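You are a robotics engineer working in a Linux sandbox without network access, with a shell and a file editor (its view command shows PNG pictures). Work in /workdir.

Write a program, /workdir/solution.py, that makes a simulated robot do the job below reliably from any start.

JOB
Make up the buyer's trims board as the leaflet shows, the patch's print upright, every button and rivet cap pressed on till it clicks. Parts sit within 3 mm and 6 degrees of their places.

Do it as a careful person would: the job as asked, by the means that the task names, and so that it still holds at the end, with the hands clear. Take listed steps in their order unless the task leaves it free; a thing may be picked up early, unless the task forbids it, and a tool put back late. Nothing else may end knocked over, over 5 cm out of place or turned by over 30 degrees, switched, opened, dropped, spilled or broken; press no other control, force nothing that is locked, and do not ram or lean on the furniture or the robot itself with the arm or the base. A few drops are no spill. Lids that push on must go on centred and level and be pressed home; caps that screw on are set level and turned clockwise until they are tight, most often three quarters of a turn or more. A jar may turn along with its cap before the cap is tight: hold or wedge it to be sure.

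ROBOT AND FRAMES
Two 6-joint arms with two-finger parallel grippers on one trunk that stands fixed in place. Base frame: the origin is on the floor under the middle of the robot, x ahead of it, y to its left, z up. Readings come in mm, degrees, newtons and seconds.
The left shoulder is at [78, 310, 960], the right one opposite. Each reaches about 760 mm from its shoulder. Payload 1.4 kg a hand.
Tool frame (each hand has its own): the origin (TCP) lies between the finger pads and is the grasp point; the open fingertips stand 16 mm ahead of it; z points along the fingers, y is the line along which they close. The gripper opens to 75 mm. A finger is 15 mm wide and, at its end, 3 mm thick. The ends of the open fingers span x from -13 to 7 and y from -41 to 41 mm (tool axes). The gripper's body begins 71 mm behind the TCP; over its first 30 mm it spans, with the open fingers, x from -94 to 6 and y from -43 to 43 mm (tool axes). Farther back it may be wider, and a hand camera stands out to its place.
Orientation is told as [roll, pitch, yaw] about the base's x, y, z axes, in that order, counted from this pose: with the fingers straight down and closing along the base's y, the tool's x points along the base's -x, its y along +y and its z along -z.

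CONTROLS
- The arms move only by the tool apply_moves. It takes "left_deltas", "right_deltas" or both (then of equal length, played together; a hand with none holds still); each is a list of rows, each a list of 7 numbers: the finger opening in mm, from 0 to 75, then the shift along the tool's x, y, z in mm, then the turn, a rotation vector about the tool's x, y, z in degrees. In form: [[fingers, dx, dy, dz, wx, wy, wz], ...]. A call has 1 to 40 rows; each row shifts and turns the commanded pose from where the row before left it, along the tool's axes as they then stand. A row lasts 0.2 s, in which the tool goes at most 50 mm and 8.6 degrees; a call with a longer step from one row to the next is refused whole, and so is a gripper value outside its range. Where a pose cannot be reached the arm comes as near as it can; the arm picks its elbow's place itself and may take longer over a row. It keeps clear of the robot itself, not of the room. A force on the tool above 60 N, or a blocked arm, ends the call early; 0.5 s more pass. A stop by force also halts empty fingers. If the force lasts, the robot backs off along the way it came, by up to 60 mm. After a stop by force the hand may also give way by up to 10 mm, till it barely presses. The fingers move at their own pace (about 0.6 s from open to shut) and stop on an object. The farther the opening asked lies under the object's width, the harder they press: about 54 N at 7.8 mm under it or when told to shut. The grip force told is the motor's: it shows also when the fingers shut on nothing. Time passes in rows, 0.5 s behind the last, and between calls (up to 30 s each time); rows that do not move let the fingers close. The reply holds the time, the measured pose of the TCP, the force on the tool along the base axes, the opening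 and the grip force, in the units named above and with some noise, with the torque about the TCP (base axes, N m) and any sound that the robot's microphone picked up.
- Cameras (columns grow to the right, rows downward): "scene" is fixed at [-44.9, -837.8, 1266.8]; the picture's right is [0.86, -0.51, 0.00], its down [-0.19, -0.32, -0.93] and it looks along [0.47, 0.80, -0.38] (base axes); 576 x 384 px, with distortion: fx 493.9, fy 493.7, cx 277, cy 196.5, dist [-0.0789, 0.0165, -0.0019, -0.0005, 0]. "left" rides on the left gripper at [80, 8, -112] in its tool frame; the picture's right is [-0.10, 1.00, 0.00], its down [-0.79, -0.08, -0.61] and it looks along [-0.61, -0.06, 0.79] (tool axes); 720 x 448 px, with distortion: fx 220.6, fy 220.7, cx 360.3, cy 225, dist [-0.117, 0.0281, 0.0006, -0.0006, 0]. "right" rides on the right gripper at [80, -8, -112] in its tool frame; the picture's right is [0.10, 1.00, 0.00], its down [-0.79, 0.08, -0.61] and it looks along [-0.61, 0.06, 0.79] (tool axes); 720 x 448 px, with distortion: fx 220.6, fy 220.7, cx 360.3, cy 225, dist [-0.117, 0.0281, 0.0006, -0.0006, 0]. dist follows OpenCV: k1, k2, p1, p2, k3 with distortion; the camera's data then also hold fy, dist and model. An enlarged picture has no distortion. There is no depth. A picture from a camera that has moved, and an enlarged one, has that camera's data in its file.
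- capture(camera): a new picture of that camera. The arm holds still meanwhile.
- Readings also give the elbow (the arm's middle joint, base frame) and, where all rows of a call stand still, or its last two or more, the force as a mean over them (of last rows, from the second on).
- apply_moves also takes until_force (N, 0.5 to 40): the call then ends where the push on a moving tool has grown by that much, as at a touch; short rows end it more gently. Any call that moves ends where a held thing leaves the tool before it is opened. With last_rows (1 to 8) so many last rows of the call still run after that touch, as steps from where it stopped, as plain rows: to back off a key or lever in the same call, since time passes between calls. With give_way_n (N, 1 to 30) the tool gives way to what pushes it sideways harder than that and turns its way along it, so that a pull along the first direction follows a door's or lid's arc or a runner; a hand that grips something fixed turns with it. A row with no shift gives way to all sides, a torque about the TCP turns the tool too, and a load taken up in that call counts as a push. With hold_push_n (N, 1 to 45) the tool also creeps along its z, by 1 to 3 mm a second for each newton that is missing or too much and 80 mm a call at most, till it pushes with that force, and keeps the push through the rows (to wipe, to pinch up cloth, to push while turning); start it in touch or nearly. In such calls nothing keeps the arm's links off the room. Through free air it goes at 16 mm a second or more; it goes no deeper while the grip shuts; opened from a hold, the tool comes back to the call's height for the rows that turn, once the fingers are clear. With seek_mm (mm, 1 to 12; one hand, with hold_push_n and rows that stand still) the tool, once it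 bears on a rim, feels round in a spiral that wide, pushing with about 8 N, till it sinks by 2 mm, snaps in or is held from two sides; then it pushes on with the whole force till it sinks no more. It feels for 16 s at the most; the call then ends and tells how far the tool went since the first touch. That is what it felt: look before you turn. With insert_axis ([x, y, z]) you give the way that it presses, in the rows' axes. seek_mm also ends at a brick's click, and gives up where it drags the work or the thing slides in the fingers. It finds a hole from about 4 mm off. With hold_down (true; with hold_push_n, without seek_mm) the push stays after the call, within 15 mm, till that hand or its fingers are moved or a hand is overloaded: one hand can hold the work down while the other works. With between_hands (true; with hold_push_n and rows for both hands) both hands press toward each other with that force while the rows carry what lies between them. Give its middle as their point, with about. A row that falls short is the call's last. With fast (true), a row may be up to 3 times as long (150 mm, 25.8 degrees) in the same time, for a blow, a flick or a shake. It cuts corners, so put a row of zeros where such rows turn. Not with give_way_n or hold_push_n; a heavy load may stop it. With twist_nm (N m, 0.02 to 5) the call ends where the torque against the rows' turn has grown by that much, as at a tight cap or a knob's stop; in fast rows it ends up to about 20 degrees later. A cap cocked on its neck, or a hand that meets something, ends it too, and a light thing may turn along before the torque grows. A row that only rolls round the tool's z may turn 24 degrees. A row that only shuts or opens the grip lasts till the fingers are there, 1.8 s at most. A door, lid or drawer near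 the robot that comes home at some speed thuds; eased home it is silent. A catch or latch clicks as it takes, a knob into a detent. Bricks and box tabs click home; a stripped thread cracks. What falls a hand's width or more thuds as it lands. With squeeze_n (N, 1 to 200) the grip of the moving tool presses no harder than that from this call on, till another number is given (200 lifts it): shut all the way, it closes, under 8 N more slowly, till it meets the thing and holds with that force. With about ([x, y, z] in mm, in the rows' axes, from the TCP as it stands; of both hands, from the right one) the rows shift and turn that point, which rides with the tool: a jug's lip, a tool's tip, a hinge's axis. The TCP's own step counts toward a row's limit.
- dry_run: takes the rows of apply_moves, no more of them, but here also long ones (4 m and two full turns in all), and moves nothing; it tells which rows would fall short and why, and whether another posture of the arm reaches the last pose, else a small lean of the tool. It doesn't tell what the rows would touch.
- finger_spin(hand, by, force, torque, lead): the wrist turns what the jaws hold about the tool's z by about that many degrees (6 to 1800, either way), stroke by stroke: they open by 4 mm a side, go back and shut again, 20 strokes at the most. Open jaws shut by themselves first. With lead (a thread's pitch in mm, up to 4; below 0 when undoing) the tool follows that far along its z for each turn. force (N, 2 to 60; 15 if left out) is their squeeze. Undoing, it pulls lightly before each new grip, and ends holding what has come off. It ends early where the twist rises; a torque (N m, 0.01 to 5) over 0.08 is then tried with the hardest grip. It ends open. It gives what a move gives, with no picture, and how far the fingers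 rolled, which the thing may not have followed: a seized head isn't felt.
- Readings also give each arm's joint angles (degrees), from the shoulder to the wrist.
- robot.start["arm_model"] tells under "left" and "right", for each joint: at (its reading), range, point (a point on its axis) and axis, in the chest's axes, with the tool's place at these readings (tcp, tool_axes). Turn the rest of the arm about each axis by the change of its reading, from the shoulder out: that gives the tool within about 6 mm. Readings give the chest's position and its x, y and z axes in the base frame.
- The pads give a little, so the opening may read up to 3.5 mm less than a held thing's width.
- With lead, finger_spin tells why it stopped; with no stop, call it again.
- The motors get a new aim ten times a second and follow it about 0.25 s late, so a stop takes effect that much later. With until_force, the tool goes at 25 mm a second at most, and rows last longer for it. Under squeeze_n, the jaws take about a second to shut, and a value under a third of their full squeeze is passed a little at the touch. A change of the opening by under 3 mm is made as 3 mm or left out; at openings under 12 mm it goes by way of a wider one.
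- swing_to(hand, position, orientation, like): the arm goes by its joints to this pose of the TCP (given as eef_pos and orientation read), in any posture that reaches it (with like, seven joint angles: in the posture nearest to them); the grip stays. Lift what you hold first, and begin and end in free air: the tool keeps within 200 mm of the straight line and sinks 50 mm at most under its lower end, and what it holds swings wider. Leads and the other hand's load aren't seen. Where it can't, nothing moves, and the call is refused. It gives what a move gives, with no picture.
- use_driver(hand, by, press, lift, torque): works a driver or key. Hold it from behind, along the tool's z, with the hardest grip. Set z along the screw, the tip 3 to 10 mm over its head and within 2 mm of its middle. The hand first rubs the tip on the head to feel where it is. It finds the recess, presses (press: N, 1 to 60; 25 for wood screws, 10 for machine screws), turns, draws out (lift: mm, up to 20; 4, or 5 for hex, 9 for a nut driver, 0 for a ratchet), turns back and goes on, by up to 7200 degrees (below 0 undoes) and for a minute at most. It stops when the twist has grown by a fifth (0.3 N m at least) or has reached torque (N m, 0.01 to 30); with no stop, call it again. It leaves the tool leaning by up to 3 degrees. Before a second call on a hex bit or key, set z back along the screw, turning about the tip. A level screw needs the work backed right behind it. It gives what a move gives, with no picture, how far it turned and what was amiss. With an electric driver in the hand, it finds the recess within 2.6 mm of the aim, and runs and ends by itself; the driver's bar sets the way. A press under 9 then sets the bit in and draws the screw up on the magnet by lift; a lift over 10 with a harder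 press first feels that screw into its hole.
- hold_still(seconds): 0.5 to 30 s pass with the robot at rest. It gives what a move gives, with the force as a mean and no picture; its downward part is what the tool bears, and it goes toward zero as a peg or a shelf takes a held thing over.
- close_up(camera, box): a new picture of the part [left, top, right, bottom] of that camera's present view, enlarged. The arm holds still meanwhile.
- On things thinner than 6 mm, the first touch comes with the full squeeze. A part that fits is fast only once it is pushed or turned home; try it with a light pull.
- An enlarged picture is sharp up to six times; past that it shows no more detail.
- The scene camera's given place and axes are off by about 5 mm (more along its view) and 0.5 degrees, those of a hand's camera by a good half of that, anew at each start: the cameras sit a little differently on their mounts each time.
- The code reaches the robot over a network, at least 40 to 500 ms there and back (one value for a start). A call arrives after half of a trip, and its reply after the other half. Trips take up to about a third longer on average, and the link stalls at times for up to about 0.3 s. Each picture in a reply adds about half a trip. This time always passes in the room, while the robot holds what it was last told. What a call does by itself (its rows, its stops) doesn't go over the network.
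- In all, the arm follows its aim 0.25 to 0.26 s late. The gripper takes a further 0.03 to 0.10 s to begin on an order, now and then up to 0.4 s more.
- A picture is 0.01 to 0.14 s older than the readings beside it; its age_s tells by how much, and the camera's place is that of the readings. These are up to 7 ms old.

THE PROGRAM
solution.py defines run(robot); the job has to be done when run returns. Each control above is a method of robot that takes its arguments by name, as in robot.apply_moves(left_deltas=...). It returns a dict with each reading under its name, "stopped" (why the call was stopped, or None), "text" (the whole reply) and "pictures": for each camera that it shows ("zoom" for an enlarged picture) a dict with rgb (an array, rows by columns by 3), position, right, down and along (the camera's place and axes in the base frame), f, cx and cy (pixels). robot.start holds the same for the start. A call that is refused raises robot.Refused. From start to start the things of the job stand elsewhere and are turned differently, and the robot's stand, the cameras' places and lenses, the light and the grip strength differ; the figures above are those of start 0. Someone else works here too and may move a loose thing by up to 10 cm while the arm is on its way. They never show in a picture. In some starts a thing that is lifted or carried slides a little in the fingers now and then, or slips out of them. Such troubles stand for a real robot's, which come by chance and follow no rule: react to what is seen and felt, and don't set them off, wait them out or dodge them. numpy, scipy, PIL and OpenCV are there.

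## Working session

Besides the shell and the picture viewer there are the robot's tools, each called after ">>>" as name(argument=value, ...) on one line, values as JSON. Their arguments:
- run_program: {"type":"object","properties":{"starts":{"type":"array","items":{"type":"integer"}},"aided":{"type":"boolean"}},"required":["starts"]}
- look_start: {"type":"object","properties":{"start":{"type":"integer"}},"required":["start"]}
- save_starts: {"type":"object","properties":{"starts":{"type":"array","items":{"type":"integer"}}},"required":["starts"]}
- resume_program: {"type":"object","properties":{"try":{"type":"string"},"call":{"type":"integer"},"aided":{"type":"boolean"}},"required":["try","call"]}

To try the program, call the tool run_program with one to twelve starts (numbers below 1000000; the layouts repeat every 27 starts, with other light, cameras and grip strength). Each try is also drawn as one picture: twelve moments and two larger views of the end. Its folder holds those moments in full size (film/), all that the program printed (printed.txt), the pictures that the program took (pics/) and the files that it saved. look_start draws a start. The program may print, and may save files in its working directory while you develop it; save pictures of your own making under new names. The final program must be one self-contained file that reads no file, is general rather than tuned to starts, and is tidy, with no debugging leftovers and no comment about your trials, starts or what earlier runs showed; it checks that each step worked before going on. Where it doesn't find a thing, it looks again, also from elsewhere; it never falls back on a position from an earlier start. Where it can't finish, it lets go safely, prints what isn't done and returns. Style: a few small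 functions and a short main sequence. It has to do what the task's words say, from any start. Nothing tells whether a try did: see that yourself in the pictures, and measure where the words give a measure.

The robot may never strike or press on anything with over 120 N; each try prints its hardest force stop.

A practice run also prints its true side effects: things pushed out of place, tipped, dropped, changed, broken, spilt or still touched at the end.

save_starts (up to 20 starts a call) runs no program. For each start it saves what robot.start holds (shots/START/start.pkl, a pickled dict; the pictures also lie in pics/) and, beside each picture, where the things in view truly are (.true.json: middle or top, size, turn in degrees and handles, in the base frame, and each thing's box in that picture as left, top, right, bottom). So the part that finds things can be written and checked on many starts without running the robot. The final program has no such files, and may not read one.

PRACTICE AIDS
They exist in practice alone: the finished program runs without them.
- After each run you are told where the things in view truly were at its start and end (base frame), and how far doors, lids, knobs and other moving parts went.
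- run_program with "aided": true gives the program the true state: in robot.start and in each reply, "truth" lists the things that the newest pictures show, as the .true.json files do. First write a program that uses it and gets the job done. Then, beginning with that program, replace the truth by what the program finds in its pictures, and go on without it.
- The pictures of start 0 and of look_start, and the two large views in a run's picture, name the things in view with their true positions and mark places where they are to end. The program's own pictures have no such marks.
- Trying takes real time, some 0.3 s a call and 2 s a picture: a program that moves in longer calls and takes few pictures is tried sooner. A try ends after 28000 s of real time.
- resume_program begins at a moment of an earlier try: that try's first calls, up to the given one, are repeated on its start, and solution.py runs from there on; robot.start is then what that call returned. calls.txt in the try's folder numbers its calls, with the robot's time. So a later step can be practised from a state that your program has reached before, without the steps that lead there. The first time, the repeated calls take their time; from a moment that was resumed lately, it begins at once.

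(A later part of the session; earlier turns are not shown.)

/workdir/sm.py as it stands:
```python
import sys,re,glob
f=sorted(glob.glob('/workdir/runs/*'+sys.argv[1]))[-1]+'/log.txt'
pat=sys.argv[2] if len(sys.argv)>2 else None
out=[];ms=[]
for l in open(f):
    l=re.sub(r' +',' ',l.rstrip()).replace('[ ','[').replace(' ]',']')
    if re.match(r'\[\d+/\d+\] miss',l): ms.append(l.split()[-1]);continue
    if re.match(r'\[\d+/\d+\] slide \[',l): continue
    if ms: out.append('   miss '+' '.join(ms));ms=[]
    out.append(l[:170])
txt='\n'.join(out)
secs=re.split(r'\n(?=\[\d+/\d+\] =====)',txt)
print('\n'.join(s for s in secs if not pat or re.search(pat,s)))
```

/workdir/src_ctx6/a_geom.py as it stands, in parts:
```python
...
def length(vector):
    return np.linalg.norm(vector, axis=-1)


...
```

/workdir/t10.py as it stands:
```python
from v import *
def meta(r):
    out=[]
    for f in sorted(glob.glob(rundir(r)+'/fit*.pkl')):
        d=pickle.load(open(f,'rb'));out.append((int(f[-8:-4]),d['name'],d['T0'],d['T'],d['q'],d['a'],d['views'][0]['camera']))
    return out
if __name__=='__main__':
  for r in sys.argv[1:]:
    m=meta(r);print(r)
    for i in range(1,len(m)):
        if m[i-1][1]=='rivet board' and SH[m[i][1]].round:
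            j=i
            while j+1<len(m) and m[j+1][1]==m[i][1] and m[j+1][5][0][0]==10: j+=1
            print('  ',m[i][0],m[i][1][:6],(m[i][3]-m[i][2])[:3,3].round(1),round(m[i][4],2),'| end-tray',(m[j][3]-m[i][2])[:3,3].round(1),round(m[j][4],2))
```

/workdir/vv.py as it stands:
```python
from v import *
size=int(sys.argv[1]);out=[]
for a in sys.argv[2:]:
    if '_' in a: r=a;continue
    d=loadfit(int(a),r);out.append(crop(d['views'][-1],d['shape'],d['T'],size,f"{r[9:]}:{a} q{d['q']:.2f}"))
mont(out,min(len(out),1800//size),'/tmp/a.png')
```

View /tmp/a.png

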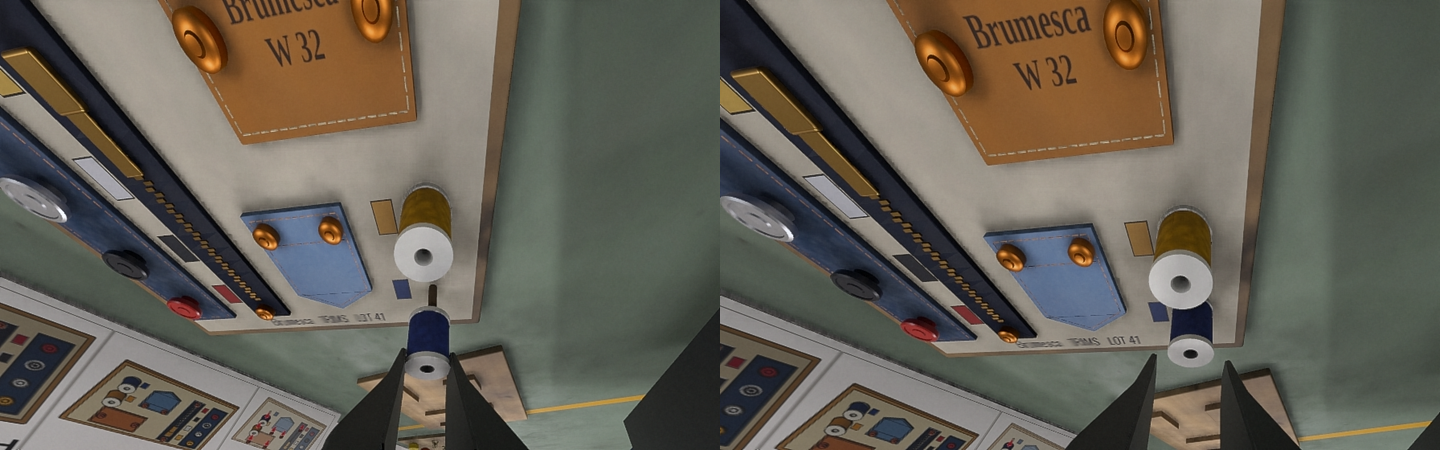

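>>> run_program(starts=[166,172,198,200,203,205,206,209,211,212,213,214])

```text
start 166: the program ran to its end; ended at 1195 s after 705 calls; force stops 0; side effects: none; picture: runs/043_start166/film.png
truly, at the start (base frame, mm): trims board middle [438.0, 222.0, 762.0], turned -87.0 degrees; button fly sample middle [367.0, 599.0, 762.0], turned -110.0 degrees; zip sample middle [345.0, 538.0, 764.0], turned -110.0 degrees; waistband patch middle [365.0, 441.0, 762.0], turned -110.0 degrees; pocket sample middle [280.0, 473.0, 762.0], turned -110.0 degrees; sample spool middle [473.0, 22.0, 770.0], turned -72.0 degrees; sample spool middle [520.0, -120.0, 770.0], turned -72.0 degrees; fly button middle [400.0, -107.0, 766.0], turned -72.0 degrees; fly button middle [369.0, -12.0, 766.0], turned -72.0 degrees; fly button middle [415.0, -154.0, 766.0], turned -72.0 degrees; fly button middle [384.0, -59.0, 766.0], turned -72.0 degrees; rivet cap middle [421.0, 5.0, 765.0], turned -72.0 degrees; rivet cap middle [436.0, -42.0, 765.0], turned -72.0 degrees; rivet cap middle [452.0, -90.0, 765.0], turned -72.0 degrees; rivet cap middle [468.0, -137.0, 765.0], turned -72.0 degrees; rivet board middle [449.0, -64.0, 753.0], turned -72.0 degrees
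truly, at the end (base frame, mm): trims board middle [438.0, 222.0, 762.0], turned -87.0 degrees; button fly sample middle [438.0, 316.0, 757.0], turned -87.0 degrees; zip sample middle [442.0, 262.0, 759.0], turned -87.0 degrees; waistband patch middle [495.0, 170.0, 757.0], turned -87.0 degrees; pocket sample middle [408.0, 199.0, 757.0], turned -87.0 degrees; sample spool middle [437.0, 129.0, 773.0], turned -63.0 degrees; sample spool middle [389.0, 127.0, 773.0], turned -43.0 degrees; fly button middle [493.0, 319.0, 765.0], turned -18.0 degrees; fly button middle [457.0, 317.0, 765.0], turned -24.0 degrees; fly button middle [421.0, 315.0, 765.0], turned -17.0 degrees; fly button middle [385.0, 313.0, 765.0], turned -22.0 degrees; rivet cap middle [509.0, 265.0, 764.0], turned -39.0 degrees; rivet cap middle [375.0, 258.0, 764.0], turned -39.0 degrees; rivet cap middle [494.0, 198.0, 764.0], turned -31.0 degrees; rivet cap middle [497.0, 141.0, 764.0], turned -46.0 degrees; rivet cap middle [432.0, 218.0, 764.0], turned -45.0 degrees
The board is made up.

start 172: the program ran to its end; ended at 1420 s after 892 calls; force stops 0; side effects: none; picture: runs/043_start172/film.png
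truly, at the start (base frame, mm): trims board middle [544.0, -25.0, 763.0], turned -105.0 degrees; button fly sample middle [630.0, 327.0, 763.0], turned -108.0 degrees; zip sample middle [610.0, 265.0, 765.0], turned -108.0 degrees; waistband patch middle [633.0, 169.0, 763.0], turned -108.0 degrees; pocket sample middle [543.0, 199.0, 763.0], turned -108.0 degrees; sample spool middle [543.0, -277.0, 771.0], turned -116.0 degrees; sample spool middle [478.0, -413.0, 771.0], turned -116.0 degrees; fly button middle [401.0, -320.0, 766.0], turned -116.0 degrees; fly button middle [444.0, -230.0, 766.0], turned -116.0 degrees; fly button middle [379.0, -365.0, 766.0], turned -116.0 degrees; fly button middle [422.0, -275.0, 766.0], turned -116.0 degrees; rivet cap middle [493.0, -254.0, 765.0], turned -116.0 degrees; rivet cap middle [472.0, -299.0, 765.0], turned -116.0 degrees; rivet cap middle [450.0, -344.0, 765.0], turned -116.0 degrees; rivet cap middle [429.0, -389.0, 765.0], turned -116.0 degrees; rivet cap middle [521.0, -323.0, 765.0], turned -116.0 degrees
truly, at the end (base frame, mm): trims board middle [534.0, -16.0, 763.0], turned -112.0 degrees; button fly sample middle [573.0, 69.0, 758.0], turned -111.0 degrees; zip sample middle [554.0, 19.0, 760.0], turned -112.0 degrees; waistband patch middle [564.0, -88.0, 758.0], turned -111.0 degrees; pocket sample middle [499.0, -25.0, 758.0], turned -113.0 degrees; sample spool middle [494.0, -99.0, 774.0], turned -97.0 degrees; sample spool middle [450.0, -81.0, 774.0], turned -72.0 degrees; fly button middle [624.0, 49.0, 765.0], turned -80.0 degrees; fly button middle [591.0, 63.0, 765.0], turned -91.0 degrees; fly button middle [557.0, 76.0, 765.0], turned -63.0 degrees; fly button middle [524.0, 89.0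, 765.0], turned -78.0 degrees; rivet cap middle [617.0, -6.0, 764.0], turned -96.0 degrees; rivet cap middle [492.0, 44.0, 764.0], turned -73.0 degrees; rivet cap middle [575.0, -61.0, 764.0], turned -81.0 degrees; rivet cap middle [555.0, -114.0, 764.0], turned -79.0 degrees; rivet cap middle [527.0, -17.0, 764.0], turned -76.0 degrees
The board is made up.

start 198: the program ran to its end; ended at 1578 s after 899 calls; force stops 0; side effects: none; picture: runs/043_start198/film.png
truly, at the start (base frame, mm): trims board middle [352.0, -28.0, 750.0], turned 79.0 degrees; button fly sample middle [540.0, 347.0, 750.0], turned -91.0 degrees; zip sample middle [539.0, 282.0, 752.0], turned -91.0 degrees; waistband patch middle [589.0, 197.0, 750.0], turned -91.0 degrees; pocket sample middle [496.0, 199.0, 750.0], turned -91.0 degrees; sample spool middle [444.0, -244.0, 758.0], turned -110.0 degrees; sample spool middle [394.0, -385.0, 758.0], turned -110.0 degrees; fly button middle [307.0, -301.0, 753.0], turned -110.0 degrees; fly button middle [341.0, -207.0, 753.0], turned -110.0 degrees; fly button middle [290.0, -348.0, 753.0], turned -110.0 degrees; fly button middle [324.0, -254.0, 753.0], turned -110.0 degrees; rivet cap middle [393.0, -226.0, 752.0], turned -110.0 degrees; rivet cap middle [376.0, -273.0, 752.0], turned -110.0 degrees; rivet cap middle [359.0, -320.0, 752.0], turned -110.0 degrees; rivet cap middle [342.0, -367.0, 752.0], turned -110.0 degrees; rivet cap middle [428.0, -291.0, 752.0], turned -110.0 degrees
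truly, at the end (base frame, mm): trims board middle [341.0, -16.0, 750.0], turned 80.0 degrees; button fly sample middle [319.0, -108.0, 745.0], turned 80.0 degrees; zip sample middle [329.0, -54.0, 747.0], turned 80.0 degrees; pocket sample middle [376.0, 1.0, 745.0], turned 80.0 degrees; sample spool middle [363.0, 74.0, 761.0], turned -68.0 degrees; sample spool middle [411.0, 66.0, 761.0], turned -51.0 degrees; fly button middle [266.0, -98.0, 753.0], turned -68.0 degrees; fly button middle [301.0, -104.0, 753.0], turned -90.0 degrees; fly button middle [337.0, -111.0, 753.0], turned -69.0 degrees; fly button middle [372.0, -117.0, 753.0], turned -91.0 degrees; rivet cap middle [263.0, -43.0, 752.0], turned -79.0 degrees; rivet cap middle [394.0, -66.0, 752.0], turned -81.0 degrees; rivet cap middle [292.0, 20.0, 752.0], turned -52.0 degrees; rivet cap middle [302.0, 76.0, 752.0], turned -39.0 degrees; rivet cap middle [348.0, -14.0, 752.0], turned -67.0 degrees; rivet cap middle [354.0, 23.0, 752.0], turned -57.0 degrees
The board is made up.

start 200: the program ran to its end; ended at 1721 s after 872 calls; force stops 0; side effects: none; picture: runs/043_start200/film.png
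truly, at the start (base frame, mm): trims board middle [451.0, 104.0, 760.0], turned -176.0 degrees; button fly sample middle [531.0, 466.0, 760.0], turned -65.0 degrees; zip sample middle [558.0, 407.0, 762.0], turned -65.0 degrees; waistband patch middle [640.0, 352.0, 760.0], turned -65.0 degrees; pocket sample middle [558.0, 314.0, 760.0], turned -65.0 degrees; sample spool middle [480.0, -99.0, 768.0], turned -99.0 degrees; sample spool middle [456.0, -247.0, 768.0], turned -99.0 degrees; fly button middle [355.0, -180.0, 763.0], turned -99.0 degrees; fly button middle [371.0, -81.0, 763.0], turned -99.0 degrees; fly button middle [347.0, -229.0, 763.0], turned -99.0 degrees; fly button middle [363.0, -130.0, 763.0], turned -99.0 degrees; sample rest middle [566.0, 389.0, 750.0], turned -65.0 degrees; rivet board middle [418.0, -165.0, 751.0], turned -99.0 degrees
truly, at the end (base frame, mm): trims board middle [446.0, 108.0, 760.0], turned -174.0 degrees; button fly sample middle [540.0, 112.0, 755.0], turned -173.0 degrees; zip sample middle [486.0, 107.0, 757.0], turned -174.0 degrees; waistband patch middle [397.0, 48.0, 755.0], turned -175.0 degrees; pocket sample middle [421.0, 134.0, 755.0], turned -174.0 degrees; sample spool middle [354.0, 105.0, 771.0], turned -78.0 degrees; sample spool middle [349.0, 153.0, 771.0], turned -58.0 degrees; fly button middle [546.0, 58.0, 763.0], turned -65.0 degrees; fly button middle [542.0, 94.0, 763.0], turned -74.0 degrees; fly button middle [538.0, 130.0, 763.0], turned -57.0 degrees; fly button middle [535.0, 165.0, 763.0], turned -61.0 degrees; rivet cap middle [493.0, 40.0, 762.0], turned -93.0 degrees; rivet cap middle [480.0, 173.0, 762.0], turned -65.0 degrees; rivet cap middle [425.0, 51.0, 762.0], turned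 -80.0 degrees; rivet cap middle [442.0, 114.0, 762.0], turned -83.0 degrees; rivet cap middle [405.0, 110.0, 762.0], turned -71.0 degrees
The board is made up.

start 203: the program ran to its end; ended at 1561 s after 1700 calls; force stops 0; side effects: trims pocket on the floor; picture: runs/043_start203/film.png
truly, at the start (base frame, mm): trims board middle [543.0, -37.0, 767.0], turned 89.0 degrees; button fly sample middle [646.0, 337.0, 767.0], turned -103.0 degrees; zip sample middle [631.0, 274.0, 769.0], turned -103.0 degrees; waistband patch middle [663.0, 180.0, 767.0], turned -103.0 degrees; pocket sample middle [570.0, 202.0, 767.0], turned -103.0 degrees; sample spool middle [541.0, -233.0, 775.0], turned -75.0 degrees; sample spool middle [580.0, -377.0, 775.0], turned -75.0 degrees; fly button middle [461.0, -358.0, 770.0], turned -75.0 degrees; fly button middle [435.0, -261.0, 770.0], turned -75.0 degrees; fly button middle [474.0, -406.0, 770.0], turned -75.0 degrees; fly button middle [448.0, -310.0, 770.0], turned -75.0 degrees; rivet board middle [512.0, -318.0, 758.0], turned -75.0 degrees
truly, at the end (base frame, mm): trims board middle [419.0, -78.0, 767.0], turned 89.0 degrees; button fly sample middle [646.0, 337.0, 767.0], turned -103.0 degrees; zip sample middle [631.0, 274.0, 769.0], turned -103.0 degrees; waistband patch middle [663.0, 180.0, 767.0], turned -103.0 degrees; pocket sample middle [250.0, 467.0, 10.0], turned 12.0 degrees; sample spool middle [541.0, -233.0, 775.0], turned -75.0 degrees; sample spool middle [580.0, -377.0, 775.0], turned -75.0 degrees; fly button middle [461.0, -358.0, 770.0], turned -75.0 degrees; fly button middle [435.0, -261.0, 770.0], turned -75.0 degrees; fly button middle [474.0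, -406.0, 770.0], turned -75.0 degrees; fly button middle [448.0, -310.0, 770.0], turned -75.0 degrees; rivet cap middle [567.0, -329.0, 769.0], turned -75.0 degrees; rivet board middle [512.0, -318.0, 758.0], turned -75.0 degrees
CRASH ide, position=aim[:3, 3].tolist(), orientation=angles.tolist())
  File "solution.py", line 1372, in call
    if _n[1] > 1700: raise RuntimeError('too many calls')
                     ^^^^^^^^^^^^^^^^^^^^^^^^^^^^^^^^^^^^
RuntimeError: too many calls

start 205: the program ran to its end; ended at 2127 s after 1163 calls; force stops 0; side effects: none; picture: runs/043_start205/film.png
truly, at the start (base frame, mm): trims board middle [450.0, 56.0, 751.0], turned -88.0 degrees; button fly sample middle [587.0, 426.0, 751.0], turned -95.0 degrees; zip sample middle [582.0, 361.0, 753.0], turned -95.0 degrees; waistband patch middle [627.0, 273.0, 751.0], turned -95.0 degrees; pocket sample middle [532.0, 280.0, 751.0], turned -95.0 degrees; sample spool middle [638.0, -228.0, 759.0], turned -126.0 degrees; sample spool middle [550.0, -349.0, 759.0], turned -126.0 degrees; fly button middle [490.0, -244.0, 754.0], turned -126.0 degrees; fly button middle [549.0, -163.0, 754.0], turned -126.0 degrees; fly button middle [461.0, -285.0, 754.0], turned -126.0 degrees; fly button middle [520.0, -204.0, 754.0], turned -126.0 degrees; sample rest middle [580.0, 341.0, 740.0], turned -95.0 degrees
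truly, at the end (base frame, mm): trims board middle [456.0, 60.0, 751.0], turned -91.0 degrees; button fly sample middle [463.0, 154.0, 746.0], turned -91.0 degrees; zip sample middle [461.0, 99.0, 748.0], turned -91.0 degrees; waistband patch middle [509.0, 4.0, 746.0], turned -91.0 degrees; pocket sample middle [425.0, 38.0, 746.0], turned -90.0 degrees; sample spool middle [448.0, -32.0, 762.0], turned -101.0 degrees; sample spool middle [401.0, -31.0, 762.0], turned -84.0 degrees; fly button middle [517.0, 153.0, 753.0], turned -89.0 degrees; fly button middle [481.0, 154.0, 753.0], turned -93.0 degrees; fly button middle [445.0, 154.0, 753.0], turned -77.0 degrees; fly button middle [409.0, 155.0, 753.0], turned -83.0 degrees; rivet cap middle [529.0, 99.0, 752.0], turned -103.0 degrees; rivet cap middle [395.0, 101.0, 752.0], turned -80.0 degrees; rivet cap middle [510.0, 33.0, 752.0], turned -93.0 degrees; rivet cap middle [510.0, -24.0, 752.0], turned -94.0 degrees; rivet cap middle [450.0, 57.0, 752.0], turned -83.0 degrees
The board is made up.

start 206: the program ran to its end; ended at 1793 s after 946 calls; force stops 0; side effects: none; picture: runs/043_start206/film.png
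truly, at the start (base frame, mm): trims board middle [440.0, 125.0, 755.0], turned 175.0 degrees; button fly sample middle [476.0, 515.0, 755.0], turned -86.0 degrees; zip sample middle [481.0, 450.0, 757.0], turned -86.0 degrees; waistband patch middle [538.0, 370.0, 755.0], turned -86.0 degrees; pocket sample middle [445.0, 363.0, 755.0], turned -86.0 degrees; sample spool middle [469.0, -37.0, 763.0], turned -69.0 degrees; sample spool middle [521.0, -177.0, 763.0], turned -69.0 degrees; fly button middle [401.0, -169.0, 759.0], turned -69.0 degrees; fly button middle [366.0, -75.0, 759.0], turned -69.0 degrees; fly button middle [418.0, -216.0, 759.0], turned -69.0 degrees; fly button middle [383.0, -122.0, 759.0], turned -69.0 degrees; rivet cap middle [417.0, -56.0, 757.0], turned -69.0 degrees; rivet cap middle [435.0, -103.0, 757.0], turned -69.0 degrees; rivet cap middle [452.0, -149.0, 757.0], turned -69.0 degrees; rivet cap middle [470.0, -196.0, 757.0], turned -69.0 degrees; rivet board middle [448.0, -124.0, 746.0], turned -69.0 degrees
truly, at the end (base frame, mm): trims board middle [421.0, 132.0, 755.0], turned 177.0 degrees; button fly sample middle [514.0, 121.0, 750.0], turned 177.0 degrees; zip sample middle [460.0, 125.0, 752.0], turned 177.0 degrees; waistband patch middle [363.0, 80.0, 750.0], turned 177.0 degrees; pocket sample middle [400.0, 164.0, 750.0], turned 177.0 degrees; sample spool middle [329.0, 144.0, 766.0], turned -39.0 degrees; sample spool middle [331.0, 192.0, 766.0], turned -18.0 degrees; fly button middle [511.0, 67.0, 758.0], turned -48.0 degrees; fly button middle [513.0, 103.0, 758.0], turned -43.0 degrees; fly button middle [515.0, 139.0, 758.0], turned -31.0 degrees; fly button middle [517.0, 175.0, 758.0], turned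 -34.0 degrees; rivet cap middle [457.0, 57.0, 757.0], turned -58.0 degrees; rivet cap middle [464.0, 191.0, 757.0], turned -39.0 degrees; rivet cap middle [391.0, 79.0, 757.0], turned -39.0 degrees; rivet cap middle [334.0, 82.0, 757.0], turned -24.0 degrees; rivet cap middle [418.0, 139.0, 757.0], turned -40.0 degrees
The board is made up.

start 209: the program ran to its end; ended at 1470 s after 928 calls; force stops 0; side effects: none; picture: runs/043_start209/film.png
truly, at the start (base frame, mm): trims board middle [450.0, -10.0, 761.0], turned 13.0 degrees; button fly sample middle [448.0, 344.0, 761.0], turned -86.0 degrees; zip sample middle [452.0, 279.0, 763.0], turned -86.0 degrees; waistband patch middle [511.0, 199.0, 761.0], turned -86.0 degrees; pocket sample middle [417.0, 192.0, 761.0], turned -86.0 degrees; sample spool middle [584.0, -214.0, 769.0], turned -104.0 degrees; sample spool middle [549.0, -359.0, 769.0], turned -104.0 degrees; fly button middle [454.0, -285.0, 764.0], turned -104.0 degrees; fly button middle [477.0, -188.0, 764.0], turned -104.0 degrees; fly button middle [442.0, -333.0, 764.0], turned -104.0 degrees; fly button middle [465.0, -236.0, 764.0], turned -104.0 degrees; rivet cap middle [519.0, -249.0, 763.0], turned -104.0 degrees; rivet cap middle [507.0, -298.0, 763.0], turned -104.0 degrees; rivet cap middle [495.0, -346.0, 763.0], turned -104.0 degrees; rivet cap middle [572.0, -262.0, 763.0], turned -104.0 degrees; rivet board middle [518.0, -275.0, 752.0], turned -104.0 degrees
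truly, at the end (base frame, mm): trims board middle [506.0, 23.0, 761.0], turned 19.0 degrees; button fly sample middle [415.0, -3.0, 756.0], turned 19.0 degrees; zip sample middle [466.0, 16.0, 758.0], turned 19.0 degrees; waistband patch middle [539.0, 93.0, 756.0], turned 18.0 degrees; pocket sample middle [536.0, 4.0, 756.0], turned 17.0 degrees; sample spool middle [595.0, 48.0, 772.0], turned -77.0 degrees; sample spool middle [611.0, 3.0, 772.0], turned -65.0 degrees; fly button middle [398.0, 49.0, 764.0], turned -51.0 degrees; fly button middle [410.0, 15.0, 764.0], turned -69.0 degrees; fly button middle [422.0, -19.0, 764.0], turned -53.0 degrees; fly button middle [434.0, -53.0, 764.0], turned -72.0 degrees; rivet cap middle [444.0, 79.0, 763.0], turned -62.0 degrees; rivet cap middle [489.0, -48.0, 763.0], turned -70.0 degrees; rivet cap middle [513.0, 84.0, 763.0], turned -59.0 degrees; rivet cap middle [567.0, 103.0, 763.0], turned -48.0 degrees; rivet cap middle [511.0, 19.0, 763.0], turned -77.0 degrees
The board is made up.

start 211: the program ran to its end; ended at 1676 s after 966 calls; force stops 0; side effects: none; picture: runs/043_start211/film.png
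truly, at the start (base frame, mm): trims board middle [499.0, 137.0, 761.0], turned -5.0 degrees; button fly sample middle [507.0, 503.0, 761.0], turned -109.0 degrees; zip sample middle [486.0, 441.0, 763.0], turned -109.0 degrees; waistband patch middle [508.0, 345.0, 761.0], turned -109.0 degrees; pocket sample middle [422.0, 374.0, 761.0], turned -109.0 degrees; sample spool middle [590.0, -76.0, 769.0], turned -83.0 degrees; sample spool middle [607.0, -225.0, 769.0], turned -83.0 degrees; fly button middle [492.0, -188.0, 764.0], turned -83.0 degrees; fly button middle [480.0, -89.0, 764.0], turned -83.0 degrees; fly button middle [497.0, -238.0, 764.0], turned -83.0 degrees; fly button middle [486.0, -138.0, 764.0], turned -83.0 degrees; sample rest middle [480.0, 423.0, 751.0], turned -109.0 degrees; rivet board middle [548.0, -156.0, 752.0], turned -83.0 degrees
truly, at the end (base frame, mm): trims board middle [494.0, 149.0, 761.0], turned 7.0 degrees; button fly sample middle [399.0, 143.0, 756.0], turned 7.0 degrees; zip sample middle [452.0, 149.0, 758.0], turned 7.0 degrees; waistband patch middle [542.0, 210.0, 756.0], turned 7.0 degrees; pocket sample middle [519.0, 120.0, 756.0], turned 7.0 degrees; sample spool middle [586.0, 154.0, 772.0], turned -51.0 degrees; sample spool middle [591.0, 107.0, 772.0], turned -39.0 degrees; fly button middle [393.0, 197.0, 764.0], turned -22.0 degrees; fly button middle [397.0, 161.0, 764.0], turned -36.0 degrees; fly button middle [402.0, 125.0, 764.0], turned -16.0 degrees; fly button middle [406.0, 89.0, 764.0], turned -36.0 degrees; rivet cap middle [445.0, 216.0, 763.0], turned -37.0 degrees; rivet cap middle [462.0, 83.0, 763.0], turned -38.0 degrees; rivet cap middle [513.0, 207.0, 763.0], turned -31.0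 degrees; rivet cap middle [570.0, 214.0, 763.0], turned -31.0 degrees; rivet cap middle [497.0, 143.0, 763.0], turned -56.0 degrees
The board is made up.

start 212: the program ran to its end; ended at 1885 s after 957 calls; force stops 0; side effects: none; picture: runs/043_start212/film.png
truly, at the start (base frame, mm): trims board middle [544.0, 129.0, 754.0], turned -95.0 degrees; button fly sample middle [530.0, 506.0, 754.0], turned -92.0 degrees; zip sample middle [528.0, 441.0, 756.0], turned -92.0 degrees; waistband patch middle [577.0, 356.0, 754.0], turned -92.0 degrees; pocket sample middle [482.0, 359.0, 754.0], turned -92.0 degrees; sample spool middle [602.0, -80.0, 762.0], turned -103.0 degrees; sample spool middle [567.0, -226.0, 762.0], turned -103.0 degrees; fly button middle [472.0, -152.0, 758.0], turned -103.0 degrees; fly button middle [495.0, -55.0, 758.0], turned -103.0 degrees; fly button middle [460.0, -201.0, 758.0], turned -103.0 degrees; fly button middle [484.0, -103.0, 758.0], turned -103.0 degrees; rivet board middle [536.0, -141.0, 745.0], turned -103.0 degrees; sample rest middle [527.0, 421.0, 744.0], turned -92.0 degrees; seat bush middle [553.0, 625.0, 749.0], turned -90.0 degrees; seat bush middle [553.0, 685.0, 749.0], turned -90.0 degrees
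truly, at the end (base frame, mm): trims board middle [534.0, 133.0, 754.0], turned -94.0 degrees; button fly sample middle [546.0, 226.0, 749.0], turned -94.0 degrees; zip sample middle [542.0, 172.0, 751.0], turned -94.0 degrees; waistband patch middle [586.0, 75.0, 749.0], turned -94.0 degrees; pocket sample middle [502.0, 114.0, 749.0], turned -94.0 degrees; sample spool middle [522.0, 42.0, 765.0], turned -79.0 degrees; sample spool middle [474.0, 45.0, 765.0], turned -58.0 degrees; fly button middle [600.0, 223.0, 757.0], turned -68.0 degrees; fly button middle [564.0, 225.0, 757.0], turned -84.0 degrees; fly button middle [528.0, 228.0, 757.0], turned -56.0 degrees; fly button middle [492.0, 230.0, 757.0], turned -64.0 degrees; rivet cap middle [609.0, 168.0, 756.0], turned -78.0 degrees; rivet cap middle [476.0, 177.0, 756.0], turned -62.0 degrees; rivet cap middle [587.0, 103.0, 756.0], turned -67.0 degrees; rivet cap middle [583.0, 46.0, 756.0], turned -67.0 degrees; rivet cap middle [528.0, 131.0, 756.0], turned -63.0 degrees
The board is made up.

start 213: the program ran to its end; ended at 1700 s after 897 calls; force stops 1, the hardest at 114 N; side effects: none; picture: runs/043_start213/film.png
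truly, at the start (base frame, mm): trims board middle [457.0, 30.0, 752.0], turned 22.0 degrees; button fly sample middle [434.0, 385.0, 752.0], turned -71.0 degrees; zip sample middle [456.0, 324.0, 754.0], turned -71.0 degrees; waistband patch middle [533.0, 262.0, 752.0], turned -71.0 degrees; pocket sample middle [444.0, 231.0, 752.0], turned -71.0 degrees; sample spool middle [588.0, -168.0, 760.0], turned -85.0 degrees; sample spool middle [601.0, -318.0, 760.0], turned -85.0 degrees; fly button middle [487.0, -277.0, 756.0], turned -85.0 degrees; fly button middle [479.0, -178.0, 756.0], turned -85.0 degrees; fly button middle [492.0, -327.0, 756.0], turned -85.0 degrees; fly button middle [483.0, -228.0, 756.0], turned -85.0 degrees; rivet cap middle [533.0, -173.0, 755.0], turned -85.0 degrees; rivet cap middle [538.0, -223.0, 755.0], turned -85.0 degrees; rivet cap middle [542.0, -273.0, 755.0], turned -85.0 degrees; rivet cap middle [546.0, -323.0, 755.0], turned -85.0 degrees; rivet cap middle [593.0, -218.0, 755.0], turned -85.0 degrees
truly, at the end (base frame, mm): trims board middle [457.0, -39.0, 752.0], turned 21.0 degrees; button fly sample middle [366.0, -66.0, 747.0], turned 21.0 degrees; zip sample middle [417.0, -48.0, 749.0], turned 21.0 degrees; waistband patch middle [489.0, 32.0, 747.0], turned 20.0 degrees; pocket sample middle [487.0, -59.0, 747.0], turned 20.0 degrees; sample spool middle [546.0, -12.0, 763.0], turned -70.0 degrees; sample spool middle [563.0, -57.0, 763.0], turned -57.0 degrees; fly button middle [348.0, -16.0, 755.0], turned -44.0 degrees; fly button middle [361.0, -49.0, 755.0], turned -62.0 degrees; fly button middle [373.0, -83.0, 755.0], turned -47.0 degrees; fly button middle [386.0, -117.0, 755.0], turned -67.0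 degrees; rivet cap middle [394.0, 16.0, 754.0], turned -59.0 degrees; rivet cap middle [441.0, -110.0, 754.0], turned -76.0 degrees; rivet cap middle [463.0, 22.0, 754.0], turned -53.0 degrees; rivet cap middle [516.0, 42.0, 754.0], turned -40.0 degrees; rivet cap middle [462.0, -43.0, 754.0], turned -68.0 degrees
The board is made up.

start 214: the program ran to its end; ended at 1638 s after 807 calls; force stops 0; side effects: none; picture: runs/043_start214/film.png
truly, at the start (base frame, mm): trims board middle [463.0, 100.0, 762.0], turned -9.0 degrees; button fly sample middle [444.0, 464.0, 762.0], turned -108.0 degrees; zip sample middle [423.0, 402.0, 764.0], turned -108.0 degrees; waistband patch middle [446.0, 306.0, 762.0], turned -108.0 degrees; pocket sample middle [358.0, 335.0, 762.0], turned -108.0 degrees; sample spool middle [462.0, -71.0, 770.0], turned -93.0 degrees; sample spool middle [455.0, -221.0, 770.0], turned -93.0 degrees; fly button middle [348.0, -166.0, 766.0], turned -93.0 degrees; fly button middle [353.0, -66.0, 766.0], turned -93.0 degrees; fly button middle [345.0, -216.0, 766.0], turned -93.0 degrees; fly button middle [350.0, -116.0, 766.0], turned -93.0 degrees; rivet cap middle [408.0, -69.0, 765.0], turned -93.0 degrees; rivet cap middle [405.0, -119.0, 765.0], turned -93.0 degrees; rivet cap middle [403.0, -169.0, 765.0], turned -93.0 degrees; rivet cap middle [400.0, -219.0, 765.0], turned -93.0 degrees; rivet cap middle [460.0, -121.0, 765.0], turned -93.0 degrees
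truly, at the end (base frame, mm): trims board middle [429.0, 149.0, 762.0], turned -20.0 degrees; button fly sample middle [342.0, 186.0, 757.0], turned -20.0 degrees; zip sample middle [393.0, 168.0, 759.0], turned -20.0 degrees; waistband patch middle [499.0, 181.0, 757.0], turned -21.0 degrees; pocket sample middle [441.0, 115.0, 757.0], turned -21.0 degrees; sample spool middle [513.0, 111.0, 773.0], turned -76.0 degrees; sample spool middle [497.0, 67.0, 773.0], turned -61.0 degrees; fly button middle [362.0, 237.0, 765.0], turned -52.0 degrees; fly button middle [349.0, 204.0, 765.0], turned -67.0 degrees; fly button middle [337.0, 170.0, 765.0], turned -44.0 degrees; fly button middle [324.0, 136.0, 765.0], turned -60.0 degrees; rivet cap middle [417.0, 231.0, 764.0], turned -60.0 degrees; rivet cap middle [371.0, 105.0, 764.0], turned -63.0 degrees; rivet cap middle [473.0, 191.0, 764.0], turned -64.0 degrees; rivet cap middle [527.0, 171.0, 764.0], turned -56.0 degrees; rivet cap middle [430.0, 142.0, 764.0], turned -68.0 degrees
The board is made up.
```

```bash
cd /workdir; python3 sm.py 043_start203 | sed -n 12,62p | cut -c1-170; echo; grep -n -B14 -A6 "passed its limit" runs/043_start213/log.txt | cut -c1-220 | head -50; for s in 209 213 214; do echo $s; grep -A1 "survey\|=== work\|put back\| slid " runs/043_start$s/log.txt | grep "survey\|work\|put back\|slid\|way"| cut -c1-200; done
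```

```text
[13/53] survey [(array([0., 0., 0.]), 0), (array([543., -42., 759.]), 87), (array([629., 244., 746.]), -105), (array([515., -310., 752.]), -72)]
[13/54] tones [5.86 0.06 0.19 6.33 -0.03 0.01 5.23 -0.03 0. 5.57 0.32 -0.02]
[13/54] tones [4.87 0.14 0.2 4.57 -0.04 -0.08]
[13/54] ===== pocket [22. -24.]
[13/54] ===== work trims board 1303
[16/62] way [-120. -40. 0.]
[16/62] grip right yaw 300 tilt 25 9.2
   miss 5.52 1.24 0.47 1.14 0.5
[23/78] gripped [-1.32 0.5 -0.71] 3.0
[34/100] slid [-128.04 -40.33 -0.] [-2.85 -0.79 0.47] 91 [7.4 1.2 -0.3]
[37/112] spot [262.7 -57.8 754.63] 180 32.524362797518855 157
[37/112] grip left yaw 90 tilt 15 17.6
   miss 3.69 0.49 0.35
[41/129] pinch 54.8 53.0
[41/131] pinch 55.7 56.2
[41/133] pinch 55.0 56.0
[41/135] TEXT apply_moves stopped in row 3 (left hand): the held thing left the tool; the commanded pose is now the measured one
[41/135] (trouble) the left arm stopped in row 3 (left hand): the held thing le
[41/135] TROUBLE the left arm stopped in row 3 (left hand): the held thing left the tool; the commanded pose is now the measured one
[42/144] TEXT apply_moves heard: thud, thud
[132/241] hunted [38.87 136.11 -1.76] -143 10
[134/250] spot [263.43 -256.75 754.91] 180 218.13560202883815 156
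[134/250] grip left yaw 90 tilt 35 206.7
[134/253] no swing
[135/256] TROUBLE the pocket is not where it was expected
[256/387] hunted [19.14 22.7 -17.96] -94 15
[258/396] spot [262.74 -205.88 754.51] 180 106.06846298089542 157
[258/396] grip left yaw 90 tilt 25 92.3
[258/399] no swing
[259/402] TROUBLE the pocket is not where it was expected
[385/535] hunted [6.55 3.77 -4.73] -94 14
[387/544] spot [262.65 -205.76 754.68] 180 118.94091185258445 157
[387/544] grip left yaw 90 tilt 25 105.1
[387/547] no swing
[389/550] TROUBLE the pocket is not where it was expected
[516/684] hunted [4.18 2.92 -3.66] -93 14
[518/693] spot [262.5 -230.12 754.67] 180 153.081745534257 156
[518/693] grip left yaw 90 tilt 30 140.9
[518/696] no swing
[521/699] TROUBLE the pocket is not where it was expected
[627/811] hunted [17.53 125.46 8.92] -19 6
[627/811] (trouble) neither arm reaches there
[627/811] TROUBLE neither arm reaches there
[745/939] hunted [-13.71 -122.98 -12.81] -92 14
[747/948] spot [262.27 -228.29 754.69] 180 153.54257403073962 158
[747/948] grip left yaw 90 tilt 30 141.3
[747/951] no swing
[749/954] TROUBLE the pocket is not where it was expected
[871/1084] hunted [-7.47 -4.6 5.24] -93 14
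[873/1093] spot [262.3 -177.58 754.51] 180 118.21379633922822 162
[873/1093] grip left yaw 90 tilt 25 104.8

262-[225/743]   held q0.97 [ 0.1   0.01 -0.07]  10.6
263-[225/743]   lowered [1.25 0.05 3.73] 0.8 
264-[225/744]   push 4 [-0.1 -0.4  5.7] [462.1 -46.  764.4]
265-[225/745]   push 9 [ 0.7  0.6 11.3] [461.9 -46.3 763.9]
266-[225/746]   push 15 [-0.9 -1.7 18.1] [461.1 -46.4 763.3]
267-[227/752]   seat [1.18 0.66 0.51] 
268-[227/753]   grip left yaw 0 tilt 20 2.1
269-[230/761]   miss [0.69 0.6  0.14] 0.76
270-[230/763]   push 5 [-1.3  0.6  8.1] [458.9 -54.  781.4]
271-[230/764]   push 10 [-2.7  1.4 12.3] [458.  -54.1 779.7]
272-[230/765]   push 16 [ 0.1 -2.2 19.6] [457.  -54.1 778. ]
273-[230/766]   push 24 [-0.3 -1.4 23.7] [453.3 -51.8 773.2]
274-[230/767]   push 33 [-1.4  0.9 31.9] [449.7 -50.9 765.8]
275-[230/768]   push 42 [ 1.4 -2.2 38.7] [448.2 -50.9 763. ]
276:[230/769] TEXT apply_moves heard: snap | stopped in row 9 (left hand): the force on the tool passed its limit at 114 N (the readings are from after the stop); the commanded pose is now the measured one
277-[230/769]   (trouble) the left arm stopped in row 9 (left hand): the force on the 
278-[230/772] ===== rivet cap [41. -6.]
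279-[230/772]   grip right yaw 0 tilt 20 2.9
280-[232/781]   miss [-0.93 -3.03 -1.7 ] 1.2
281-[233/783]   miss [1.05 0.13 0.83] 0.45
282-[234/785]   miss [ 0.27  0.23 -0.25] 0.27
209
[15/53] survey [(array([0., 0., 0.]), 0), (array([450., -11., 757.]), 15), (array([458., 268., 744.]), -83), (array([ 519., -269.,  738.]), -102)]
[32/122] ===== work trims board 283
[33/132]   way [-60. -40.   0.]
[45/160]   slid [-64.5  -45.95  -0.  ] [-0.1  -0.98  0.33] 16 [5.4 0.6 5.6]
[265/886] ===== put back trims board [-64.5  -45.95   0.  ]
[266/894]   way [60. 40.  0.]
[277/922]   slid [69.73 55.3  -0.  ] [ 0.2  -0.24 -0.27] 22 [-8.2  1.7  6.7]
213
[15/53] survey [(array([0., 0., 0.]), 0), (array([452.,  14., 750.]), 21), (array([464., 303., 736.]), -72), (array([ 546., -247.,  728.]), -84)]
[20/92] ===== work trims board 158
[21/100]   way [-20. -40.   0.]
214
[15/57] survey [(array([0., 0., 0.]), 0), (array([471.,  97., 754.]), -11), (array([419., 378., 738.]), -111), (array([ 410., -140.,  740.]), -91)]
[49/144] ===== work trims board 127
[50/152]   way [-40. -40.   0.]
[59/174]   slid [-42.74 -41.89   0.  ] [-0.93  2.16 -0.83] -27 [5.6 1.5 6.8]
[240/769] ===== put back trims board [-42.74 -41.89   0.  ]
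[241/779]   way [40. 40.  0.]
[250/801]   slid [42.31 45.25 -0.  ] [-0.96  1.59 -0.51] -22 [-5.  -2.5  5.3]
```

```bash
cd /workdir && grep -H -B2 "passed its limit\|was blocked" runs/03[3-9]*/log.txt runs/04*/log.txt | sed 's/(the readings.*//; s/runs\///; s/log.txt//' | cut -c1-190; python3 sm.py 043_start213 | sed -n 20,45p | cut -c1-150;  python3 st.py 043 | head -12 | cut -c1-150
```

```text
035_start13/-[191/534]   way [100. -20.   0.]
035_start13/-[191/534]   grip left yaw 45 tilt 10 0.2
035_start13/:[192/539] TEXT apply_moves stopped in row 13 (left hand): the force on the tool passed its limit at 74 N 
--
035_start13/-[193/545]   way [100.   0.   0.]
035_start13/-[193/545]   grip left yaw 60 tilt 10 0.1
035_start13/:[194/550] TEXT apply_moves stopped in row 13 (left hand): the force on the tool passed its limit at 71 N 
--
035_start13/-[195/556]   way [100.   0.   0.]
035_start13/-[195/556]   grip left yaw 30 tilt 10 0.1
035_start13/:[196/561] TEXT apply_moves stopped in row 13 (left hand): the force on the tool passed its limit at 74 N 
--
035_start15/-[130/354]   push 24 [-2.8 -3.  25.5] [480.5  23.6 782.9]
035_start15/-[130/355]   push 33 [ 0.4  0.1 32. ] [477.9  22.5 776.8]
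035_start15/:[130/356] TEXT apply_moves stopped in row 17 (right hand): the arm was blocked (hand on something outside); the commanded pose is now the measured one
035_start15/-[130/356]   (trouble) the right arm stopped in row 17 (right hand): the arm was bl
035_start15/:[130/356] TROUBLE the right arm stopped in row 17 (right hand): the arm was blocked (hand on something outside); the commanded pose is now the measured one
--
035_start6/-[102/288]   hunted [ 1.86  3.44 -0.51] 59 0
035_start6/-[102/288]   grip right yaw 0 tilt 10 0.5
035_start6/:[103/294] TEXT apply_moves stopped in row 14 (right hand): the force on the tool passed its limit at 66 N 
035_start6/-[103/294]   (trouble) the right arm stopped in row 14 (right hand): the force on t
035_start6/:[103/294] TROUBLE the right arm stopped in row 14 (right hand): the force on the tool passed its limit at 66 N 
--
037_start11/-[123/387]   push 24 [ 1.6 -1.7 25.5] [543.1  49.3 782.9]
037_start11/-[123/388]   push 33 [-1.2 -0.6 30.5] [539.9  49.7 774.5]
037_start11/:[123/389] TEXT apply_moves stopped in row 15 (left hand): the arm was blocked (hand on something outside); the commanded pose is now the measured one
--
037_start11/-[130/411]   push 24 [-0.5 -0.4 24.7] [550.1  48.5 782.3]
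037_start11/-[130/412]   push 33 [-0.5 -0.7 30.9] [547.1  49.1 774. ]
037_start11/:[130/413] TEXT apply_moves stopped in row 15 (left hand): the arm was blocked (hand on something outside); the commanded pose is now the measured one
--
037_start11/-[137/434]   push 33 [ 2.5 -3.1 30.4] [528.9  56.7 774.3]
037_start11/-[137/435]   push 42 [-0.1 -1.1 38.2] [527.5  56.  771.2]
037_start11/:[137/436] TEXT apply_moves stopped in row 12 (left hand): the arm was blocked (hand on something outside); the commanded pose is now the measured one
--
038_start10/-[173/540]   push 24 [-1.3 -1.8 25.5] [465.1  46.  781.9]
038_start10/-[173/541]   push 33 [-1.1 -1.3 32.2] [462.6  44.6 775.5]
038_start10/:[173/542] TEXT apply_moves stopped in row 14 (right hand): the arm was blocked (hand on something outside); the commanded pose is now the measured one
--
038_start23/-[171/542]   push 24 [ 0.3 -0.9 25. ] [330.6 176.8 775.5]
038_start23/-[171/543]   push 33 [ 0.  -1.9 31.7] [329.  173.7 767.9]
038_start23/:[171/544] TEXT apply_moves stopped in row 15 (right hand): the arm was blocked (hand on something outside); the commanded pose is now the measured one
--
038_start23/-[273/925]   push 24 [ 0.  -0.5 25.3] [337.1  76.8 775.2]
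038_start23/-[273/926]   push 33 [ 0.7 -1.5 31.5] [334.6  78.3 770.5]
038_start23/:[273/927] TEXT apply_moves heard: snap | stopped in row 4 (left hand): the force on the tool passed its limit at 60 N 
--
038_start24/-[198/724]   push 33 [-0.1 -2.  30.7] [401.8 -77.4 767.3]
038_start24/-[198/725]   push 42 [-0.6 -1.4 39. ] [400.1 -77.4 764.8]
038_start24/:[198/726] TEXT apply_moves heard: snap | stopped in row 12 (left hand): the arm was blocked (hand on something outside); the commanded pose is now the measured one
--
038_start24/-[227/838]   push 24 [ 0.5  0.4 24.7] [480.2  80.6 772.3]
038_start24/-[227/839]   push 33 [ 2.3 -1.6 31.3] [476.6  81.6 765.7]
038_start24/:[227/840] TEXT apply_moves heard: snap | stopped in row 11 (left hand): the force on the tool passed its limit at 60 N 
--
042_start162/-[157/510]   push 33 [-0.1 -0.4 33. ] [303.5 147.3 777.6]
042_start162/-[157/511]   push 42 [-0.4 -2.7 40.5] [303.  146.3 775.7]
042_start162/:[157/512] TEXT apply_moves stopped in row 11 (right hand): the arm was blocked (hand on something outside); the commanded pose is now the measured one
--
043_start200/-[151/450]   push 24 [-0.5 -1.  27.7] [486.3  26.  774.7]
043_start200/-[151/451]   push 33 [-1.6 -2.  33.5] [483.5  23.2 768.4]
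043_start200/:[151/452] TEXT apply_moves heard: snap | stopped in row 14 (right hand): the arm was blocked (hand on something outside); the commanded pose is now the measured one
--
043_start213/-[230/767]   push 33 [-1.4  0.9 31.9] [449.7 -50.9 765.8]
043_start213/-[230/768]   push 42 [ 1.4 -2.2 38.7] [448.2 -50.9 763. ]
043_start213/:[230/769] TEXT apply_moves heard: snap | stopped in row 9 (left hand): the force on the tool passed its limit at 114 N 
[20/78] gripped [-0.65 0.58 -0.11] 55.1
[20/92] ===== work trims board 158
[21/100] way [-20. -40. 0.]
[21/100] grip right yaw 15 tilt 15 1.3
[25/110] TROUBLE the trims board is not where it was expected
[33/126] hunted [9.11 9.89 -12.55] -176 0
[33/126] grip right yaw -90 tilt 5 1.2
   miss 1.74 0.62 0.75
[37/141] pinch 54.8 54.5
[37/141] gripped [0.08 -0.13 0.05] 54.5
[39/147] held q0.88 [-0.13 0.78 -0.49] [2.9 1.8 -0.] 54.5
   miss 2.85 1.54 0.69
[44/156] held q0.90 [0.03 0.22 1.78] [-3.9 -0.5 -0.1] 54.5
[44/156] lowered [-0.49 0.22 4.04 -0.49 0.25 4.34] 5.3
[46/161] seat [-0.45 0.83 0. -0.46 0.3 -0.03]
[46/162] ===== patch [55. 55.]
[46/162] grip left yaw 0 tilt 15 1.9
   miss 1.99 0.61 1.22 0.6
[51/180] gripped [-2.16 0.69 -1.29] 49.1
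[53/185] held q0.80 [0.11 0.07 -0.22] [0.3 -0.5 0.1] 49.1
   miss 3.75 1.47 0.84
[58/194] held q0.88 [-0. -0.02 -0.05] [-0.1 -0.1 0.1] 49.1
[58/194] lowered [0.69 0.77 4.07 0.69 0.91 4.32] 3.6
[60/199] seat [0.66 0.67 -1.45 0.66 0.56 -1.81]
[60/200] ===== zip [-40. 6.]
[61/210] spot [286.69 -143.43 732.31] -160 11.74652065230244 233
043_start166 g9 g9 g9 g9 P42 P42 P33 P33 P42 P42 | troubles 0
043_start172 g4 g9 g9 g4 P33 g9 P16 g15 P16 P10 | troubles 0
043_start198 g9 g4 g9 g15 P24 P33 P33 P24 P24 P33 | troubles 0
043_start200 g4 g9 g15 g9 P0 P42 P42 P42 P42 P33 | troubles 0
043_start203  | troubles 12
043_start205 P33 P24 P33 P33 P16 P16 P33 P24 P24 P24 | troubles 7
043_start206 P33 P42 P42 P33 P16 P24 P24 P24 P24 P24 | troubles 0
043_start209 g9 g9 g4 g15 g15 P24 P24 P24 P24 g15 | troubles 1
043_start211 g15 P24 g9 P24 P10 g15 g15 P10 g15 g0 g10 | troubles 1
043_start212 P42 P33 P42 P42 P33 P33 g15 P33 P33 P24 | troubles 0
043_start213 g9 g9 g9 g15 P33 P24 P24 P24 P0 P33 | troubles 1
043_start214 g15 g9 g4 g9 P24 P33 P33 P42 P42 P33 | troubles 0
```

```bash
cd /workdir && ls runs/043_start213 | grep -v "^fit\|^bare"; sed -n 766,773p runs/043_start213/calls.txt | cut -c1-400; python3 - <<'E'
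from t10 import *
for r in ('043_start209','043_start214','043_start213'):
    m=[x for x in meta(r) if x[1]=='trims board' and x[4]>0.8]
    print(r,[(b[0],(b[3]-a[3])[:2,3].round()) for a,b in zip(m,m[1:]) if length((b[3]-a[3])[:2,3])>35])
E
grep -H TROUBLE runs/043_start2{05,09,11}/log.txt | cut -c10-160; python3 vv.py 500 043_start213 227 230
```

```text
calls.txt
film
film.png
lag.txt
log.txt
pics
printed.txt
solution.py
766 1427.0 s apply_moves
767 1430.6 s apply_moves
768 1434.2 s apply_moves
769 1436.7 s apply_moves
770 1438.3 s apply_moves
771 1440.9 s apply_moves
772 1443.5 s apply_moves
773 1445.4 s swing_to
043_start209 [(28, array([39., 21.]))]
043_start214 [(25, array([-32.,  43.]))]
043_start213 [(28, array([-12., -80.]))]
start205/log.txt:[58/173] TROUBLE the patch is not where it was expected
start205/log.txt:[74/194] TROUBLE the patch is not where it was expected
start205/log.txt:[90/215] TROUBLE the patch is not where it was expected
start205/log.txt:[106/236] TROUBLE the patch is not where it was expected
start205/log.txt:[122/257] TROUBLE the patch is not where it was expected
start205/log.txt:[162/302] TROUBLE the patch is not where it was expected
start205/log.txt:[178/323] TROUBLE the patch is not where it was expected
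start209/log.txt:[25/110] TROUBLE the right arm stopped in row 3 (right hand): the held thing left the tool; the commanded pose is now the measured one
start211/log.txt:[45/157] TROUBLE the left arm stopped in row 3 (left hand): the held thing left the tool; the commanded pose is now the measured one
```

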